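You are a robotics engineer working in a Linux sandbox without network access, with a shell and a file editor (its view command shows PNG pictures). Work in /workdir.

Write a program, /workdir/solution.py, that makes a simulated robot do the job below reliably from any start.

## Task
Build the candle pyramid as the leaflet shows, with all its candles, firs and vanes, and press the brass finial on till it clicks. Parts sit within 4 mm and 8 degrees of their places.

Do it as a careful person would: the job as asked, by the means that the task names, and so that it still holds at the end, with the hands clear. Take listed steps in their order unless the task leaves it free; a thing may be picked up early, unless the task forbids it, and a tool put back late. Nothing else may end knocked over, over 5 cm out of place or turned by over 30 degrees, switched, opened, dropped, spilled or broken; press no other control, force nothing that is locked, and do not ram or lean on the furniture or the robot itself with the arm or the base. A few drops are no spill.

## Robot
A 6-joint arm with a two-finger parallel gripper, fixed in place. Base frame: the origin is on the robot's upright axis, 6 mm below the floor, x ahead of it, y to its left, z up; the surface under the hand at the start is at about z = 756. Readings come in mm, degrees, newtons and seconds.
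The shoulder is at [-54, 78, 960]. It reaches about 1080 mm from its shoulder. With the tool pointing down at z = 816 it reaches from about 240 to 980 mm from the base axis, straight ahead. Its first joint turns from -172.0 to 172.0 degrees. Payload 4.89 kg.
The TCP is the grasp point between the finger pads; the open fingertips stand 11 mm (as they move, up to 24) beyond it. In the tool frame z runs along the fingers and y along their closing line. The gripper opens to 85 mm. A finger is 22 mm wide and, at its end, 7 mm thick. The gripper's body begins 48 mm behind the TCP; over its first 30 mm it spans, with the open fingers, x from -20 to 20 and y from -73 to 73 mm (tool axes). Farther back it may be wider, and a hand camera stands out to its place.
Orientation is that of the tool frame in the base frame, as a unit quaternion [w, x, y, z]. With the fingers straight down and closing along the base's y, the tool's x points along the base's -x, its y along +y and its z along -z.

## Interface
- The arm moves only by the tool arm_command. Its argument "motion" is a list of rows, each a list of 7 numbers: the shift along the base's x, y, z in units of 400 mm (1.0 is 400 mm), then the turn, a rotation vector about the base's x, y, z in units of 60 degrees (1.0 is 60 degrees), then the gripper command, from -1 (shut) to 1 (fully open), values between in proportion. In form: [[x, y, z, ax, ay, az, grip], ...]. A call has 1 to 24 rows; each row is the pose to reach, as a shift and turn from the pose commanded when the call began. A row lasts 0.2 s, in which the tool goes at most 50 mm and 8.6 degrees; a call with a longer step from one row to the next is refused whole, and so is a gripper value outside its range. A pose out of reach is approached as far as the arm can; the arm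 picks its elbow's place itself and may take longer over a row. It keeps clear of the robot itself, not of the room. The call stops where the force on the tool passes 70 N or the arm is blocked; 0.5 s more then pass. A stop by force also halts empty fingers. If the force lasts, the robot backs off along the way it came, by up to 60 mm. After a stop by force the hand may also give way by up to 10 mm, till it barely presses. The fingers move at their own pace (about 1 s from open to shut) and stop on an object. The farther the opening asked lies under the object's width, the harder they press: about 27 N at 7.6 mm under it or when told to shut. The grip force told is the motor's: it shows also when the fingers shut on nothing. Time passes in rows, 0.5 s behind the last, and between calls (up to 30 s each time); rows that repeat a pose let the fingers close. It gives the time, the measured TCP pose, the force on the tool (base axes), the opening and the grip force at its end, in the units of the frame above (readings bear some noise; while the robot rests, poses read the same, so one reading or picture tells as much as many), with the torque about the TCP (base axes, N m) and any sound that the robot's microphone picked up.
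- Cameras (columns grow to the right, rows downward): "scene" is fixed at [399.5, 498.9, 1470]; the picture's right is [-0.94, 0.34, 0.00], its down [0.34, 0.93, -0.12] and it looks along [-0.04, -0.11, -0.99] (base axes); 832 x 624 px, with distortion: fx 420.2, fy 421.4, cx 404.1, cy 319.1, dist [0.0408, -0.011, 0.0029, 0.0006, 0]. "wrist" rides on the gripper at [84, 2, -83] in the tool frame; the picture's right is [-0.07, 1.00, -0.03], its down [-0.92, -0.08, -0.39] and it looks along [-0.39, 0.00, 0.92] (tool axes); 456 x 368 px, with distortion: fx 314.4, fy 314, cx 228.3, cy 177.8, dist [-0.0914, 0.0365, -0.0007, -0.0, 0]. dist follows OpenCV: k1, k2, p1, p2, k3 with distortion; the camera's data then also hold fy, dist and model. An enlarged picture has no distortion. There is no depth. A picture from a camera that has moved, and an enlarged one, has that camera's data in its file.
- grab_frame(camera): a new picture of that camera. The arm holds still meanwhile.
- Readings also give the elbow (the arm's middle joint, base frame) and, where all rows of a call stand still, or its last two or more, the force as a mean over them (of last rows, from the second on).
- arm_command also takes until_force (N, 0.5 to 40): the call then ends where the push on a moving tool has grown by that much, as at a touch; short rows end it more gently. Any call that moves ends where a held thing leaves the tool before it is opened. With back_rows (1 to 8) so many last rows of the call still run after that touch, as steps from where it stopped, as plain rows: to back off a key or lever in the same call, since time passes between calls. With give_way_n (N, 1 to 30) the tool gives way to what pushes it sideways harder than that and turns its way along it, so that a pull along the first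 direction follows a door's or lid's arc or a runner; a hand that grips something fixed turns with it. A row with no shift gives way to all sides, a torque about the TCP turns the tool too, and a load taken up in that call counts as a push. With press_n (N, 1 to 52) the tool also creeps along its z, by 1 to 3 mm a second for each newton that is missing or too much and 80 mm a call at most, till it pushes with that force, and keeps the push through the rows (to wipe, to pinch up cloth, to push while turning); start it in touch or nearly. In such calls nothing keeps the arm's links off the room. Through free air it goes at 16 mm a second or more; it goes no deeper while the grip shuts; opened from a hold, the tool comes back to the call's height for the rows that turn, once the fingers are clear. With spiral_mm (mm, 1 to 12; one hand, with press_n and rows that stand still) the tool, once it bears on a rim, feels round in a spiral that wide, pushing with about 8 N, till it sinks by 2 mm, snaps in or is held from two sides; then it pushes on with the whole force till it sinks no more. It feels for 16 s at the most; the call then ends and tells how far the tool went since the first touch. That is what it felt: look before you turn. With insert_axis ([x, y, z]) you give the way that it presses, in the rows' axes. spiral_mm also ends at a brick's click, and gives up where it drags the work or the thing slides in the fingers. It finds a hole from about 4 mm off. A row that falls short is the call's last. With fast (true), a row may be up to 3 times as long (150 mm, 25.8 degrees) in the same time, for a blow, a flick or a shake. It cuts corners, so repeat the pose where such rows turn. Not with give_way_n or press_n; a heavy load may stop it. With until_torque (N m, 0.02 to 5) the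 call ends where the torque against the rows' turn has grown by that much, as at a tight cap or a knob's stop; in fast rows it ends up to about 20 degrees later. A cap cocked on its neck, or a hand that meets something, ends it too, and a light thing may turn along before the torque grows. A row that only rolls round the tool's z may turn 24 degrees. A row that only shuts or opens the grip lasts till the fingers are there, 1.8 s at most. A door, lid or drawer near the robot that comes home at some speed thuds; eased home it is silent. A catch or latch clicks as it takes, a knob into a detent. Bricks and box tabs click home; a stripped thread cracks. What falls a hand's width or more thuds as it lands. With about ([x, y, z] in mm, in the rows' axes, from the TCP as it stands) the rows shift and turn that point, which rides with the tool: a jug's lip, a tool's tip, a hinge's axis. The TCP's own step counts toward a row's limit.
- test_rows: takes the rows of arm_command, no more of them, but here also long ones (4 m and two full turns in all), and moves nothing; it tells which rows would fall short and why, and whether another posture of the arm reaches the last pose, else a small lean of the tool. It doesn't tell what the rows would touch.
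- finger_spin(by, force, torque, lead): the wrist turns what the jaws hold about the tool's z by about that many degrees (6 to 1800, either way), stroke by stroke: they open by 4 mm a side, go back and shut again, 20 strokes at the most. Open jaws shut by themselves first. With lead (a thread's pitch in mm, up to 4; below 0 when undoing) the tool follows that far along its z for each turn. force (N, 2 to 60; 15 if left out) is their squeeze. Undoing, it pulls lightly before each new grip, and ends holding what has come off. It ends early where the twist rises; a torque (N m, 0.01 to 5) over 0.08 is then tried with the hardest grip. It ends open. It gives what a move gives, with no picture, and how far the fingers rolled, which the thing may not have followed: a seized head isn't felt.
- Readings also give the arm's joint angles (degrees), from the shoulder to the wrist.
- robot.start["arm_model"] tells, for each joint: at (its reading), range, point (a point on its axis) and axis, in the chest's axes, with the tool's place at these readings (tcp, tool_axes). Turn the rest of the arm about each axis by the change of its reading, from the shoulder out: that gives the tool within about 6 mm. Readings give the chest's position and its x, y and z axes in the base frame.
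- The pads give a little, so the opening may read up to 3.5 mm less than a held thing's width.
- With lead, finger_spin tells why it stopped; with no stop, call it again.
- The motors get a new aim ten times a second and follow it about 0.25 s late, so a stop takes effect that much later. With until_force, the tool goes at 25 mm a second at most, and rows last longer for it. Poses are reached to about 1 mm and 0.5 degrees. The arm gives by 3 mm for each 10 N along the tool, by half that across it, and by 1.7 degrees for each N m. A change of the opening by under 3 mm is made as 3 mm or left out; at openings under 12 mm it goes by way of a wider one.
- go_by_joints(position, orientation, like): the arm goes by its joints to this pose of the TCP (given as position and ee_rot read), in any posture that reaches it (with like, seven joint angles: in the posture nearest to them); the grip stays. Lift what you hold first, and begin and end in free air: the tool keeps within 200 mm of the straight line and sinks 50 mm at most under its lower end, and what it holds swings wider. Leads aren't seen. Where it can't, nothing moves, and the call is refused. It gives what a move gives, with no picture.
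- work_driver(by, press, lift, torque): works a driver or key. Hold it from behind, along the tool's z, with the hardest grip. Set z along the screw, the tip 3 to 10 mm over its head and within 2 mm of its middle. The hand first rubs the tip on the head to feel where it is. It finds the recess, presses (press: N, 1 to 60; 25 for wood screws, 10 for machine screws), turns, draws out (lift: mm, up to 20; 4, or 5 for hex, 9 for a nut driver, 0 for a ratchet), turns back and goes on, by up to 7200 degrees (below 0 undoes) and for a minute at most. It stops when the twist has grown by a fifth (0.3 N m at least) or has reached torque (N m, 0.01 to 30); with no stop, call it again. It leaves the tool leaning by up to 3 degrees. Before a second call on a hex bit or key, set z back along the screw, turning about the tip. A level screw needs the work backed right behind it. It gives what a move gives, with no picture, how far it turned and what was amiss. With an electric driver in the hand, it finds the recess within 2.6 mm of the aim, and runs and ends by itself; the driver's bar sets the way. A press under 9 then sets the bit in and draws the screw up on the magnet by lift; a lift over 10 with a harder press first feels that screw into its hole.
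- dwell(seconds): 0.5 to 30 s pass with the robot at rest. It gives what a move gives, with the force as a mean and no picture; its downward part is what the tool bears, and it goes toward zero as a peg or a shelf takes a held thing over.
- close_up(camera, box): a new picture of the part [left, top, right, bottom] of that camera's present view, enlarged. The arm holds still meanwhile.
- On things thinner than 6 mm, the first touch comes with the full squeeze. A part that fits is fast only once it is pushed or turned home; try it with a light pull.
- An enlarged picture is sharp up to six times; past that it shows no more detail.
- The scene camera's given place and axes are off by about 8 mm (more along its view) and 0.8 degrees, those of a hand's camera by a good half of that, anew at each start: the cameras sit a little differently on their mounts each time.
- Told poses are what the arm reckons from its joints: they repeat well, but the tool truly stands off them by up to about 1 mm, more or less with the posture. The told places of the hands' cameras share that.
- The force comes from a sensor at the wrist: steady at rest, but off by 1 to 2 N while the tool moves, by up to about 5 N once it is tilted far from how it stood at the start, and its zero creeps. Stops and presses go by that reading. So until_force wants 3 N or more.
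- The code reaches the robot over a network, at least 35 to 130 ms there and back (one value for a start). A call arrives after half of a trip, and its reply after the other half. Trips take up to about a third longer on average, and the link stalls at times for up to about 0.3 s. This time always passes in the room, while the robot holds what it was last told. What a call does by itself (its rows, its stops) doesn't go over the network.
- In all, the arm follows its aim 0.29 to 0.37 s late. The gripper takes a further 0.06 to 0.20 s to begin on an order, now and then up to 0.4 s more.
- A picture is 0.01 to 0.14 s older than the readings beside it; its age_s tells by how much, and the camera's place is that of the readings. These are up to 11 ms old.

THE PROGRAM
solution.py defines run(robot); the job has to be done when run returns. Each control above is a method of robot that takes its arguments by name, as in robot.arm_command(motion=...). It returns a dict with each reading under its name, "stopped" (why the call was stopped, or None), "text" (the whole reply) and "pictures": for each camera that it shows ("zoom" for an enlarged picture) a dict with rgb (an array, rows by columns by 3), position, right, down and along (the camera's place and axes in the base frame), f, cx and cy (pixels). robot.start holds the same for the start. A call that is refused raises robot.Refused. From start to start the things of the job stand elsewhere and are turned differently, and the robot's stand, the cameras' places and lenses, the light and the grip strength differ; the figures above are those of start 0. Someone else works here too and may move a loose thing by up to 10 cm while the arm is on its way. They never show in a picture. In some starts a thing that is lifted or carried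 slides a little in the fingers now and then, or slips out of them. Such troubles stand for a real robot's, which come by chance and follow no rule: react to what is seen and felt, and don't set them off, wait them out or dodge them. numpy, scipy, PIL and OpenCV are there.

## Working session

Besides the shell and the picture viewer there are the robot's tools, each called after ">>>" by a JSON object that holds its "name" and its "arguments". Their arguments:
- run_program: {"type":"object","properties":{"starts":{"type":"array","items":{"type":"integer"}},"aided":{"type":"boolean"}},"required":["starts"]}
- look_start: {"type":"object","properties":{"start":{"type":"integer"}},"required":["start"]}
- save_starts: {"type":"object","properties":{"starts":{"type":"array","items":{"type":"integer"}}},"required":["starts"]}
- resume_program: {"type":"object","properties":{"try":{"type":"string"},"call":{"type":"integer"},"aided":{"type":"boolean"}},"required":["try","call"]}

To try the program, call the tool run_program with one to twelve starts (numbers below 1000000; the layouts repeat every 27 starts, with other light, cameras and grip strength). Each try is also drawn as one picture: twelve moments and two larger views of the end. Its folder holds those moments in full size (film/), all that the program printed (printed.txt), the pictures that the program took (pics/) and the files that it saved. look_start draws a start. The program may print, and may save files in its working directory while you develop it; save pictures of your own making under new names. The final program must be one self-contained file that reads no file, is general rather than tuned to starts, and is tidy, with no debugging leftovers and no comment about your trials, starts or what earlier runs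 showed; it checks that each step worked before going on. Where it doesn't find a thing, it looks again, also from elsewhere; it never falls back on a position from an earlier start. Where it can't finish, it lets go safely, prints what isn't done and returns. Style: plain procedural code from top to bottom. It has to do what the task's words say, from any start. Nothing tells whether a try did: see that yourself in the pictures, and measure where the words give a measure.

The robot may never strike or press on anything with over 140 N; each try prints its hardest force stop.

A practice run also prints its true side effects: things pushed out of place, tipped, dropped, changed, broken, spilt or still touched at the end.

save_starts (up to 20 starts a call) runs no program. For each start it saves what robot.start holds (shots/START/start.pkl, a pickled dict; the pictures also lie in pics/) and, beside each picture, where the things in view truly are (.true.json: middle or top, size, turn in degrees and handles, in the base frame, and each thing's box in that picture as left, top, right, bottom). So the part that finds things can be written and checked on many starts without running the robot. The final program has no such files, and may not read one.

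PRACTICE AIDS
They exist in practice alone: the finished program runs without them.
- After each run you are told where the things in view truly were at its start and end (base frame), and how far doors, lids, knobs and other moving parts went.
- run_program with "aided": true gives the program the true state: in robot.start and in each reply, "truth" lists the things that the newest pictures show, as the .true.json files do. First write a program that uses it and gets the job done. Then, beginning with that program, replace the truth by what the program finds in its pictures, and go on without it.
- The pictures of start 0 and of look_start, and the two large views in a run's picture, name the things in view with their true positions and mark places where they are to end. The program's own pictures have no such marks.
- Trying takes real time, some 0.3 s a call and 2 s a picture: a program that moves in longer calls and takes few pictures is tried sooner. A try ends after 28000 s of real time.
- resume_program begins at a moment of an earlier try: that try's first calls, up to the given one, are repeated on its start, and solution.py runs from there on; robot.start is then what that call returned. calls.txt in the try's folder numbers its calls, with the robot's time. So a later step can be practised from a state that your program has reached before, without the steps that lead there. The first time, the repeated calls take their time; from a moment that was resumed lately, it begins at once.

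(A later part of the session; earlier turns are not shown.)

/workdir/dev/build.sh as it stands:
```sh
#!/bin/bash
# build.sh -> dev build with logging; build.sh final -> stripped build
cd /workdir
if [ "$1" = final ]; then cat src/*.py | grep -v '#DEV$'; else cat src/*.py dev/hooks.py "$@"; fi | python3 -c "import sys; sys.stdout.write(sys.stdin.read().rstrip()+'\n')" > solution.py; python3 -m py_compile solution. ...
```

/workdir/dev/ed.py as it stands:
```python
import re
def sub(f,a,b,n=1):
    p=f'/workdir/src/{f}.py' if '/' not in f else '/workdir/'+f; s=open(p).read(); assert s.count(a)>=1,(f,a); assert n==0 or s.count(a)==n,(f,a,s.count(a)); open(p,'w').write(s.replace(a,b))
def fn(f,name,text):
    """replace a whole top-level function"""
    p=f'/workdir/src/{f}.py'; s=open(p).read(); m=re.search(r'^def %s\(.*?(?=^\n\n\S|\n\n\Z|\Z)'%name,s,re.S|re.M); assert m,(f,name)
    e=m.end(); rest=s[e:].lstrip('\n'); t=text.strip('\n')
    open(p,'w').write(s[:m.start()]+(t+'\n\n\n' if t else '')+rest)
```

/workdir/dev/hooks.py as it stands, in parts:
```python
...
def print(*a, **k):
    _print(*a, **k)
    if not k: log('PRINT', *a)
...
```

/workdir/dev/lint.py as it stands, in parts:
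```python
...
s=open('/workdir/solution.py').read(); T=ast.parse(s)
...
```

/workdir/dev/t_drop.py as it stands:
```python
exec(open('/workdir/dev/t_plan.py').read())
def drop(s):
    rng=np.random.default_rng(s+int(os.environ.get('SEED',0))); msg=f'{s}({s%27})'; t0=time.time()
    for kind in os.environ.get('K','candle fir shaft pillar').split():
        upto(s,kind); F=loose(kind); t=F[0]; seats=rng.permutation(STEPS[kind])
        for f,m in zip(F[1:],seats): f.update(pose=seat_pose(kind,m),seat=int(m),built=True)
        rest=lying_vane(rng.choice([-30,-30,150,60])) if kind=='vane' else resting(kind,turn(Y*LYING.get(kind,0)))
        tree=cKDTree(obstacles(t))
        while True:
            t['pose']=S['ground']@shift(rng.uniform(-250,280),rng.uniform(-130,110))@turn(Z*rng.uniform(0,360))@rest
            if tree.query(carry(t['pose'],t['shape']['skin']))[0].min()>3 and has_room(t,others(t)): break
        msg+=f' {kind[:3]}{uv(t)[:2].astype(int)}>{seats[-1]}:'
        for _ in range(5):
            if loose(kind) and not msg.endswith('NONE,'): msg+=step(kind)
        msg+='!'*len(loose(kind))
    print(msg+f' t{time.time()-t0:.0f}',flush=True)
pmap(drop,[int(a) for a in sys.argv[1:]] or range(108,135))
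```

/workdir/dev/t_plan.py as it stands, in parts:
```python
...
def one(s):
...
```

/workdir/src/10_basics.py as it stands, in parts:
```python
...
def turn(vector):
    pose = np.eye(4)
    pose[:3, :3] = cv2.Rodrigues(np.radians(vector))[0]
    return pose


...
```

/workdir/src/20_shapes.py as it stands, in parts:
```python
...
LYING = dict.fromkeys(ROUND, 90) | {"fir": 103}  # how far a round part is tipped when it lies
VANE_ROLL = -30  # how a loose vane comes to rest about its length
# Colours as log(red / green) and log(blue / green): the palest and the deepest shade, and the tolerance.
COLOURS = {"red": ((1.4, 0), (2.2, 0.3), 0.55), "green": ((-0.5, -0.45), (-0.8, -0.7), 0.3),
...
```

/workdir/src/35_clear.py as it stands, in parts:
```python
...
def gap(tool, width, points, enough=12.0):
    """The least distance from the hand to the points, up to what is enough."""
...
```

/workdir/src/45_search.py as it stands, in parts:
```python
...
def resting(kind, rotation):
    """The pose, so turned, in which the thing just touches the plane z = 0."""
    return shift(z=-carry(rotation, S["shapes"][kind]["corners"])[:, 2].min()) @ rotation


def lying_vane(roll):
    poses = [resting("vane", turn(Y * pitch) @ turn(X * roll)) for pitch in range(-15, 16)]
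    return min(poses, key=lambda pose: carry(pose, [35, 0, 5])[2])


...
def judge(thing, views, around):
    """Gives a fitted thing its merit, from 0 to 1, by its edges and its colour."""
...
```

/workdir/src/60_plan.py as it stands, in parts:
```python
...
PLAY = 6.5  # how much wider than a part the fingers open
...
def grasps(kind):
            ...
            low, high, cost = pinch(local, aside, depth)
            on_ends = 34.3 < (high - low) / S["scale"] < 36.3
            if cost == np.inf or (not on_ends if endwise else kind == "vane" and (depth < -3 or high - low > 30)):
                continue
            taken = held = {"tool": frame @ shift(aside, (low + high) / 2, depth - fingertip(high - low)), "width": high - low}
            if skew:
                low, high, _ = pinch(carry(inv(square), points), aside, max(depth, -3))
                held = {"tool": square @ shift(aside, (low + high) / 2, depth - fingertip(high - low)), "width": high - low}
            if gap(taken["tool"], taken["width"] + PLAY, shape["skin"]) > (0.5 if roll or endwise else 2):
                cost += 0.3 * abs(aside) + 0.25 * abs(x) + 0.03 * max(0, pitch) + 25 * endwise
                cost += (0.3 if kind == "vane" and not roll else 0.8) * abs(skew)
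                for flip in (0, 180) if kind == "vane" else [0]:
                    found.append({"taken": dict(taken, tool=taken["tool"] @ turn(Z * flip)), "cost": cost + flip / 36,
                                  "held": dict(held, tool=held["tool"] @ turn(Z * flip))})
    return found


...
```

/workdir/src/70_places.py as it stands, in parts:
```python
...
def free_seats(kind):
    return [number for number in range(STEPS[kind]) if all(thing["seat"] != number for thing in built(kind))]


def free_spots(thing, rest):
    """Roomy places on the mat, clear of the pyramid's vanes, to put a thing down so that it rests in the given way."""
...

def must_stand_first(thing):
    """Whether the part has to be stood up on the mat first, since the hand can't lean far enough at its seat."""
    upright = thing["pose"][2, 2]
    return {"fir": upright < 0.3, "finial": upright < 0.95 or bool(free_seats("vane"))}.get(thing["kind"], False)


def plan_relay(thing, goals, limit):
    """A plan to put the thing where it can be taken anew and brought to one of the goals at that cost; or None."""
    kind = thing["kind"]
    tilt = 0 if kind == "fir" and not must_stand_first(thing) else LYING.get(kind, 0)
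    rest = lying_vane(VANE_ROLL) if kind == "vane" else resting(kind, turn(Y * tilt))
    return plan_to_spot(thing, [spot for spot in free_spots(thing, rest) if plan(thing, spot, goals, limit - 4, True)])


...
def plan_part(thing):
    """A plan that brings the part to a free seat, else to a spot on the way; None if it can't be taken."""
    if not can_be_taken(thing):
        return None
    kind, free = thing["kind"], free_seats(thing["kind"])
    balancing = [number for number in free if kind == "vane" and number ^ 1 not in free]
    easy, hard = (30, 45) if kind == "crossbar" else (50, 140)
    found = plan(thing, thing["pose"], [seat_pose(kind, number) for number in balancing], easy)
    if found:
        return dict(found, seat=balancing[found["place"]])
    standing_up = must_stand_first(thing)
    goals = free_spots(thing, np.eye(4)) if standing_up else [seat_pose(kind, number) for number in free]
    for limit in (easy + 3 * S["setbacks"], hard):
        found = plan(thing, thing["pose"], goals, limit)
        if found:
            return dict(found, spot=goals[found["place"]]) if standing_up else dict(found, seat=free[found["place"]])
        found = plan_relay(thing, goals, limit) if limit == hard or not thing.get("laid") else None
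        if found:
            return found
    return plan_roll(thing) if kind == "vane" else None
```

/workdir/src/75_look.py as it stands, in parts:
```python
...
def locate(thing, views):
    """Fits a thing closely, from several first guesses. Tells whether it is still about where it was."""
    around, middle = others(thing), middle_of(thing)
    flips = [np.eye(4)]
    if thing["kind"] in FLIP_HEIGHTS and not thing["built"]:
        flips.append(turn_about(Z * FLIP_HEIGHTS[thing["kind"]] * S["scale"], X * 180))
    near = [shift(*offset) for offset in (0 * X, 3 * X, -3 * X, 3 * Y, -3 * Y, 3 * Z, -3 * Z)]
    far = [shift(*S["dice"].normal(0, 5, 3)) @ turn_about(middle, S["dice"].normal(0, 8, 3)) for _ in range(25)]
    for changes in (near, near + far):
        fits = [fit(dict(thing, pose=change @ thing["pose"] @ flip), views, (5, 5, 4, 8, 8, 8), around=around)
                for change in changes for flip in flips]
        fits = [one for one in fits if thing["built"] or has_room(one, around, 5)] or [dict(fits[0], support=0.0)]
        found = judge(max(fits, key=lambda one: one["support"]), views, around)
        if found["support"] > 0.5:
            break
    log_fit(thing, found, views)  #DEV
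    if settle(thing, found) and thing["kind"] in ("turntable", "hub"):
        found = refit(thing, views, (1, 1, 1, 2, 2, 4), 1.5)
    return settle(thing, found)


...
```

```bash
cd /workdir && cat > /tmp/e.py <<'EOF'
exec(open('/workdir/dev/ed.py').read())
sub('20_shapes','''VANE_ROLL = -30  # how a loose vane comes to rest about its length
''','''# Rolls of a loose vane about its length: at rest, at rest on its back, and on edge, from where it falls right side up.
VANE_ROLL, ON_BACK, ON_EDGE = -30, 168, -108
''')
sub('60_plan','''            if gap(taken["tool"], taken["width"] + PLAY, shape["skin"]) > (0.5 if roll or endwise else 2):
''','''            room = gap(taken["tool"], taken["width"] + PLAY, shape["skin"])
            if room > (0.5 if roll or endwise else 2) and held["width"] < taken["width"] + 1:
''')
fn('70_places','must_stand_first','''
def on_back(thing):
    return thing["kind"] == "vane" and thing["pose"][2, 2] < -0.5


def must_stand_first(thing):
    """Whether the part has to be stood up on the mat first, since the hand can't lean far enough at its seat."""
    upright = thing["pose"][2, 2]
    return {"fir": upright < 0.3, "finial": upright < 0.95 or bool(free_seats("vane"))}.get(thing["kind"], on_back(thing))
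''')
sub('70_places','''    rest = lying_vane(VANE_ROLL) if kind == "vane" else resting(kind, turn(Y * tilt))
''','''    rest = lying_vane(ON_BACK if on_back(thing) else VANE_ROLL) if kind == "vane" else resting(kind, turn(Y * tilt))
''')
sub('70_places','''    standing_up = must_stand_first(thing)
    goals = free_spots(thing, np.eye(4)) if standing_up else''','''    standing_up, stance = must_stand_first(thing), resting(kind, turn(X * ON_EDGE * (kind == "vane")))
    goals = free_spots(thing, stance) if standing_up else''')
sub('75_look','''    """Fits a thing closely, from several first guesses. Tells whether it is still about where it was."""
''','''    """Fits a thing closely, from several first guesses. Tells whether it is still about where it was.

    A vane on its back gets a little credit, since the hidden peg of an upright one has no edges that could be missed.
    """
''')
sub('75_look','''        found = judge(max(fits, key=lambda one: one["support"]), views, around)
        if found''','''        found = judge(max(fits, key=lambda one: one["support"] + 0.04 * on_back(one)), views, around)
        if found''')
EOF
python3 /tmp/e.py; sed -i 's/\[-30,-30,150,60\]/eval(os.environ.get("R","[-30,-30,168,-70]"))/' dev/t_drop.py; time K=vane R=[168] timeout 570 python3 dev/t_drop.py $(seq 108 123)
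```

```text
108(0) van[  39 -124]>3:r34/42,r71/48,49/38, t21
109(1) van[-170 -105]>0:r15/8,r33/42,r70/48,72/13, t31
111(3) van[-155  -91]>3:r9,r33/42,r71/48,49/18, t18
110(2) van[  46 -102]>4:r50/33,r35/32,r39/18,48/37, t32
112(4) van[-283 -110]>0:r42/32,r38/18,49/21, t20
113(5) van[ 56 -77]>4:r18/8,r37/32,r69/48,61/38, t28
115(7) van[-45 -80]>2:r33/42,r71/48,73/13, t18
114(6) van[-120  -55]>0:r10,r33/42,r72/48,55/39, t33
116(8) van[-269  -52]>1:r45/32,r71/48,59/8, t25
117(9) van[-126  -29]>5:r19/8,r34/42,r71/48,72/13, t26
119(11) van[   8 -142]>0:r33/42,r70/48,44/8, t11
118(10) van[   8 -127]>2:r34/42,r70/48,72/13, t25
121(13) van[-254   21]>0:r15,r35/32,r71/48,53/39, t38
122(14) van[-261   -8]>0:r46/32,r71/48,54/39, t28
120(12) van[ 79 -46]>2:(None)PUSH[vane g24 l28 /40],r82/49,r34/42,r52/10,r61/15,! t92
123(15) van[179  37]>5:r15,r34/42,r70/48,46/8, t24
real	4m0.628s
user	7m29.699s
sys	0m1.894s
```

```bash
cd /workdir && ls runs/025_start188119/st | tr '\n' ' '; echo /workdir/runs/025_start188119/st/1007.pkl > dev/resume.txt; dev/build.sh
```

```text
0.pkl 1007.pkl 1032.pkl 1057.pkl 1082.pkl 110.pkl 1107.pkl 1121.pkl 1135.pkl 1149.pkl 1163.pkl 1177.pkl 152.pkl 194.pkl 236.pkl 276.pkl 316.pkl 355.pkl 394.pkl 434.pkl 474.pkl 514.pkl 539.pkl 564.pkl 623.pkl 666.pkl 67.pkl 707.pkl 725.pkl 761.pkl 786.pkl 812.pkl 838.pkl 881.pkl 923.pkl 965.pkl 2092 solution.py
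```

>>> {"name": "resume_program", "arguments": {"try": "025_start188119", "call": 1007}}

```text
start 188119: the program ran to its end; ended at 1823 s after 198 calls; force stops 0; side effects: none; picture: runs/026_start188119/film.png
truly, at the start (base frame, mm): red pyramid candle middle [715.0, 433.0, 790.0], turned -7.0 degrees; red pyramid candle middle [718.0, 477.0, 790.0], turned 178.0 degrees; red pyramid candle middle [720.0, 522.0, 790.0], turned 48.0 degrees; red pyramid candle middle [723.0, 566.0, 790.0], turned -81.0 degrees; white turntable middle [389.0, 432.0, 771.0], turned -151.0 degrees; green peg fir middle [833.0, 537.0, 781.0], turned -164.0 degrees; green peg fir middle [714.0, 378.0, 774.0], turned 179.0 degrees; green peg fir middle [614.0, 444.0, 781.0], turned 32.0 degrees; pyramid shaft middle [777.0, 567.0, 823.0], turned 133.0 degrees; turned pillar middle [790.0, 486.0, 817.0], turned -161.0 degrees; turned pillar middle [786.0, 429.0, 817.0], turned -87.0 degrees; pyramid crossbar middle [834.0, 651.0, 761.0], turned 38.0 degrees; vane hub middle [509.0, 439.0, 763.0], turned -32.0 degrees; pyramid vane middle [255.0, 454.0, 769.0], turned 177.0 degrees; pyramid vane middle [258.0, 501.0, 769.0], turned 177.0 degrees; pyramid vane middle [261.0, 549.0, 769.0], turned 177.0 degrees
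truly, at the end (base frame, mm): red pyramid candle middle [424.0, 652.0, 807.0], turned 21.0 degrees; red pyramid candle middle [597.0, 551.0, 807.0], turned 172.0 degrees; red pyramid candle middle [602.0, 642.0, 807.0], turned -1.0 degrees; red pyramid candle middle [419.0, 561.0, 807.0], turned -75.0 degrees; white turntable middle [511.0, 601.0, 791.0], turned -123.0 degrees; green peg fir middle [493.0, 573.0, 802.0], turned 44.0 degrees; turned pillar middle [446.0, 605.0, 820.0], turned -147.0 degrees; turned pillar middle [575.0, 598.0, 820.0], turned -85.0 degrees; pyramid crossbar middle [511.0, 601.0, 873.0], turned -3.0 degrees; vane hub middle [511.0, 601.0, 907.0], turned -7.0 degrees; pyramid vane middle [486.0, 660.0, 914.0], turned 113.0 degrees; pyramid vane middle [536.0, 542.0, 914.0], turned -67.0 degrees; pyramid vane middle [448.0, 609.0, 914.0], turned 173.0 degrees; pyramid vane middle [549.0, 652.0, 914.0], turned 53.0 degrees; pyramid vane middle [473.0, 550.0, 914.0], turned -127.0 degrees; pyramid vane middle [575.0, 593.0, 914.0], turned -7.0 degrees
Setback: the vane did not stay where it was put.
Setback: the vane did not stay where it was put.
end [] True
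```

```bash
cd /workdir && grep -v "  mv" runs/026_start188119/log.txt | cut -c1-170 | head -50
```

```text
[0|1350|c1007] ===== vane
[1503|1360|c1013] #1 fit vane 2 d[ 0.25  0.72 -0.59] r[-8.2  6.   0.6] s0.74 m0.58 n102 tilt168.7 z11.6
[1503|1361|c1013] plan vane [-99. -80.   9.] cost 77 w 7.3 lean 35 seat None tip [ 1.1  0.4 -5.8]
[1510|1366|c1016] #2 fit vane 1 d[-0.18  0.   -0.  ] r[-0.   0.1  0. ] s0.73 m0.51 n51 tilt168.6 z11.7
[1519|1378|c1022] #3 hold d[1.76 2.24 4.49] r[-5.1 -1.   3. ] s0.64 | slid d[0.05 2.5  6.73] r[-9.6 -1.4 -0.3] s0.75 SLID d[0.05 2.5  6.73] r[-9.6 -1.4 -0.3] s0.75
[1519|1378|c1023] #4 hold d[-0.01 -0.    0.05] r[-0. -0. -0.] s0.77 g0.02 | slid d[-0.01 -0.    0.05] r[-0. -0. -0.] s0.77 g0.02 
[1527|1387|c1026] #5 hold d[-0.41 -1.12 -0.19] r[ 0.2 -0.  -0.4] s0.67 g-0.08 | slid d[-0.44 -0.4  -0.55] r[ 1.  -0.5  0.4] s0.74 g0.07 
[1540|1403|c1034] #6 fit vane 2 d[ 5.16  8.64 -8.1 ] r[-132.7  101.4  -17.3] s0.29 m0.11 n105 tilt85.4 z3.0
[1540|1403|c1034] PRINT Setback: the vane did not stay where it was put.
[1544|1405|c1036] ===== vane
[1561|1432|c1046] #7 search vane [(array([-96., -70.,   4.]), 0.73)]
[1595|1466|c1052] #8 fit vane 2 d[0.78 0.94 6.27] r[-160.4   79.4    0.1] s0.77 m0.58 n101 tilt168.1 z12.1
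[1595|1472|c1052] plan vane [-95. -69.  10.] cost 14 w 5.7 lean 8 seat None tip [ 0.7 -1.4 -2.9]
[1606|1478|c1055] #9 fit vane 1 d[-0.25  0.05 -0.  ] r[-0.   0.  -0.1] s0.83 m0.62 n50 tilt168.1 z12.1
[1616|1491|c1061] #10 hold d[ 0.17 -0.6  -0.03] r[-0.1 -0.  -0.1] s0.83 g0.02 | slid d[ 0.17 -0.6  -0.03] r[-0.1 -0.  -0.1] s0.83 g0.02 
[1619|1495|c1063] #11 hold d[0.35 0.11 0.17] r[-0.   0.1 -0.3] s0.75 g-0.07 | slid d[0.35 0.11 0.17] r[-0.   0.1 -0.3] s0.75 g-0.07 
[1633|1507|c1071] #12 fit vane 2 d[0.42 0.3  0.09] r[-0.3 -0.1 -0. ] s0.68 m0.55 n103 tilt167.9 z12.2
[1633|1507|c1071] ===== vane
[1642|1515|c1077] #13 fit vane 2 d[ 0.07 -0.17 -0.04] r[ 0.1 -0.2 -0.1] s0.73 m0.64 n106 tilt167.9 z12.0
[1642|1516|c1077] plan vane [-104. -105.   10.] cost 33 w 5.7 lean 42 seat None tip [ 0.7  7.2 -6.2]
[1646|1519|c1080] #14 fit vane 1 d[ 0.06 -0.03 -0.  ] r[ 0.1  0.  -0.1] s0.79 m0.69 n49 tilt167.9 z12.0
[1656|1530|c1086] #15 hold d[ 0.29 -0.24 -0.66] r[-0.9  0.1 -0.4] s0.77 g0.02 | slid d[ 0.29 -0.24 -0.66] r[-0.9  0.1 -0.4] s0.77 g0.02 
[1662|1537|c1089] #16 hold d[ 0.36  0.07 -0.18] r[-0.3 -0.2 -0.3] s0.72 g-0.02 | slid d[ 0.32  0.09 -0.  ] r[-0.3 -0.5 -0.2] s0.75 g0.08 
[1675|1556|c1097] #17 fit vane 2 d[-2.35  4.23 -3.76] r[-4.2 28.5 12.9] s0.30 m0.30 n101 tilt79.4 z19.8
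[1675|1556|c1097] PRINT Setback: the vane did not stay where it was put.
[1680|1559|c1099] ===== vane
[1696|1573|c1109] #18 search vane [(array([-285.,  -57.,    6.]), 0.74)]
[1708|1582|c1115] #19 fit vane 2 d[ 0.22  0.12 -0.18] r[ 0.1 -0.5  0. ] s0.71 m0.71 n101 tilt32.0 z12.0
[1708|1583|c1115] plan vane [-285.  -57.    6.] cost 37 w 11.2 lean 32 seat 4 tip [6.2 0.  4.8]
[1713|1586|c1118] #20 fit vane 1 d[ 0.09 -0.14 -0.01] r[-0.1 -0.   0.2] s0.61 m0.61 n52 tilt32.0 z12.1
[1722|1597|c1124] #21 hold d[-0.02  0.26  0.02] r[ 1.   0.  -0.7] s0.58 g0.11 | slid d[-0.02  0.26  0.02] r[ 1.   0.  -0.7] s0.58 g0.11 
[1728|1604|c1128] #22 fit hub 2 d[-0.37  0.37 -0.1 ] r[ 0.1  0.8 -0. ] s0.65 m0.65 n107 tilt3.3 z152.0
[1730|1606|c1130] #23 hold d[-0.09  0.02 -0.21] r[ 0.2 -0.2  0.2] s0.50 g-0.04 | slid d[-0.09  0.02 -0.21] r[ 0.2 -0.2  0.2] s0.50 g-0.04 
[1744|1631|c1144] insert vane [0. 0.] got [-0.11 -0.25 -1.61]
[1753|1642|c1151] #24 fit hub 2 d[-0.75 -0.   -0.33] r[-0.6 -3.1  1.6] s0.64 m0.64 n106 tilt0.4 z151.6
[1753|1642|c1151] #25 fit hub 2 d[ 0.01 -0.    0.02] r[ 0.  -0.  -0.1] s0.67 m0.67 n105 tilt0.4 z151.7
[1753|1642|c1151] #26 fit vane 2 d[0.14 2.23 2.25] r[ 0.1  0.  -2.1] s0.73 m0.73 n101 tilt3.2 z168.7
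[1753|1642|c1151] seated vane [-0.18 -0.95  0.93] tilt 3.4 yaw 176.6
[1753|1642|c1151] ===== finial
[1763|1651|c1157] #27 fit finial 2 d[-0.24 -0.19  0.17] r[-0.1 -0.2 -1.8] s0.71 m1.18 n105 tilt0.1 z0.2
[1763|1651|c1157] plan finial [  90. -134.   17.] cost 8 w 17.1 lean 0 seat 0 tip [ 0.   0.  13.1]
[1766|1654|c1160] #28 fit finial 1 d[ 0.32 -0.01 -0.02] r[ 0. -0. -0.] s0.72 m1.21 n53 tilt0.1 z0.2
[1776|1666|c1166] #29 hold d[-0.04  0.03 -0.02] r[-0.1  0.1  0.1] s0.73 g0.08 | slid d[-0.54  0.07  0.55] r[-0.1  0.9  0. ] s0.75 g0.08 
[1782|1673|c1172] #30 fit hub 2 d[0.73 0.09 0.04] r[ 0.6 -0.4  2. ] s0.66 m0.66 n103 tilt0.3 z151.7
[1782|1673|c1172] #31 fit shaft 2 d[ 0.31 -0.21 -0.25] r[-0.1  0.  -0. ] s0.68 m0.56 n78 tilt0.2 z37.0
[1784|1676|c1174] #32 hold d[-0.03 -0.23 -0.  ] r[-0.1  0.  -0. ] s0.63 g-0.11 | slid d[-0.08 -0.24  0.09] r[-0.1  0.  -0. ] s0.64 g-0.09 
[1796|1693|c1185] insert finial [0. 0.] got [-0.15  0.46  1.79]
[1803|1702|c1192] #33 fit finial 2 d[-0.19  0.26 -0.64] r[-0.4  0.2 -3.5] s0.66 m0.82 n105 tilt0.5 z169.4
[1803|1702|c1192] seated finial [-0.51  0.6   1.34] tilt 0.3 yaw 41.4
[1803|1702|c1192] ===== other
```

```bash
cd /workdir && cat > /tmp/e.py <<'EOF'
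exec(open('/workdir/dev/ed.py').read())
sub('70_places','''if limit == hard or not thing.get("laid") else None''','''if limit == hard or on_back(thing) or not thing.get("laid") else None''')
EOF
python3 /tmp/e.py; (timeout 560 python3 dev/t_plan.py 108 109 110 111 112 113 114 115 116 118 119 120 2>&1 | sed 's/ can:.* hub:/ hub:/'); dev/build.sh final; python3 dev/lint.py; python3 -c "
import numpy as np; s=np.random.default_rng().integers(2000,999999,12); print(s.tolist(), s%27)"
```

```text
108(0) hub:7, van:18/33,12,27,27,29/23,30/23, fin:8, t19
109(1) hub:7, van:30,16,26,27,29/23,29/23, fin:8, t37
110(2) hub:7, van:10,11,27,27,29/23,29/23, fin:8, t20
112(4) hub:7, van:18/33,11,26,26,29/23,29/23, fin:8, t18
113(5) hub:7, van:24/31,10,22,22,24,26, fin:8, t34
111(3) hub:7, van:20/30,15,25,25,27,26, fin:7, t57
114(6) hub:11/9, van:23/31,12,31/14,32/14,31/14,32/13, fin:8, t20
115(7) hub:7, van:10,15,27,27,29/23,29/23, fin:8, t31
116(8) hub:7, van:r52,18/31,30/18,27,27,29/23,30/23, fin:8, t47
118(10) hub:7, van:10,11,26,26,29/23,29/23, fin:8, t32
120(12) hub:7, van:39/20,18/28,28,28,32/13,32/13, fin:8, t19
119(11) hub:7, van:30,10,24,24,25,25, fin:7, t21
2023 solution.py
unused ['run']
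dups set()
long []
['# Colours as log(red / green) and log(blue / green): the palest and the deepest shade, and the tolerance.']
[73198, 620591, 905273, 504332, 132585, 294547, 938803, 219270, 122762, 629144, 266928, 538715] [ 1 23 17 26 15  4 13  3 20 17  6 11]
```

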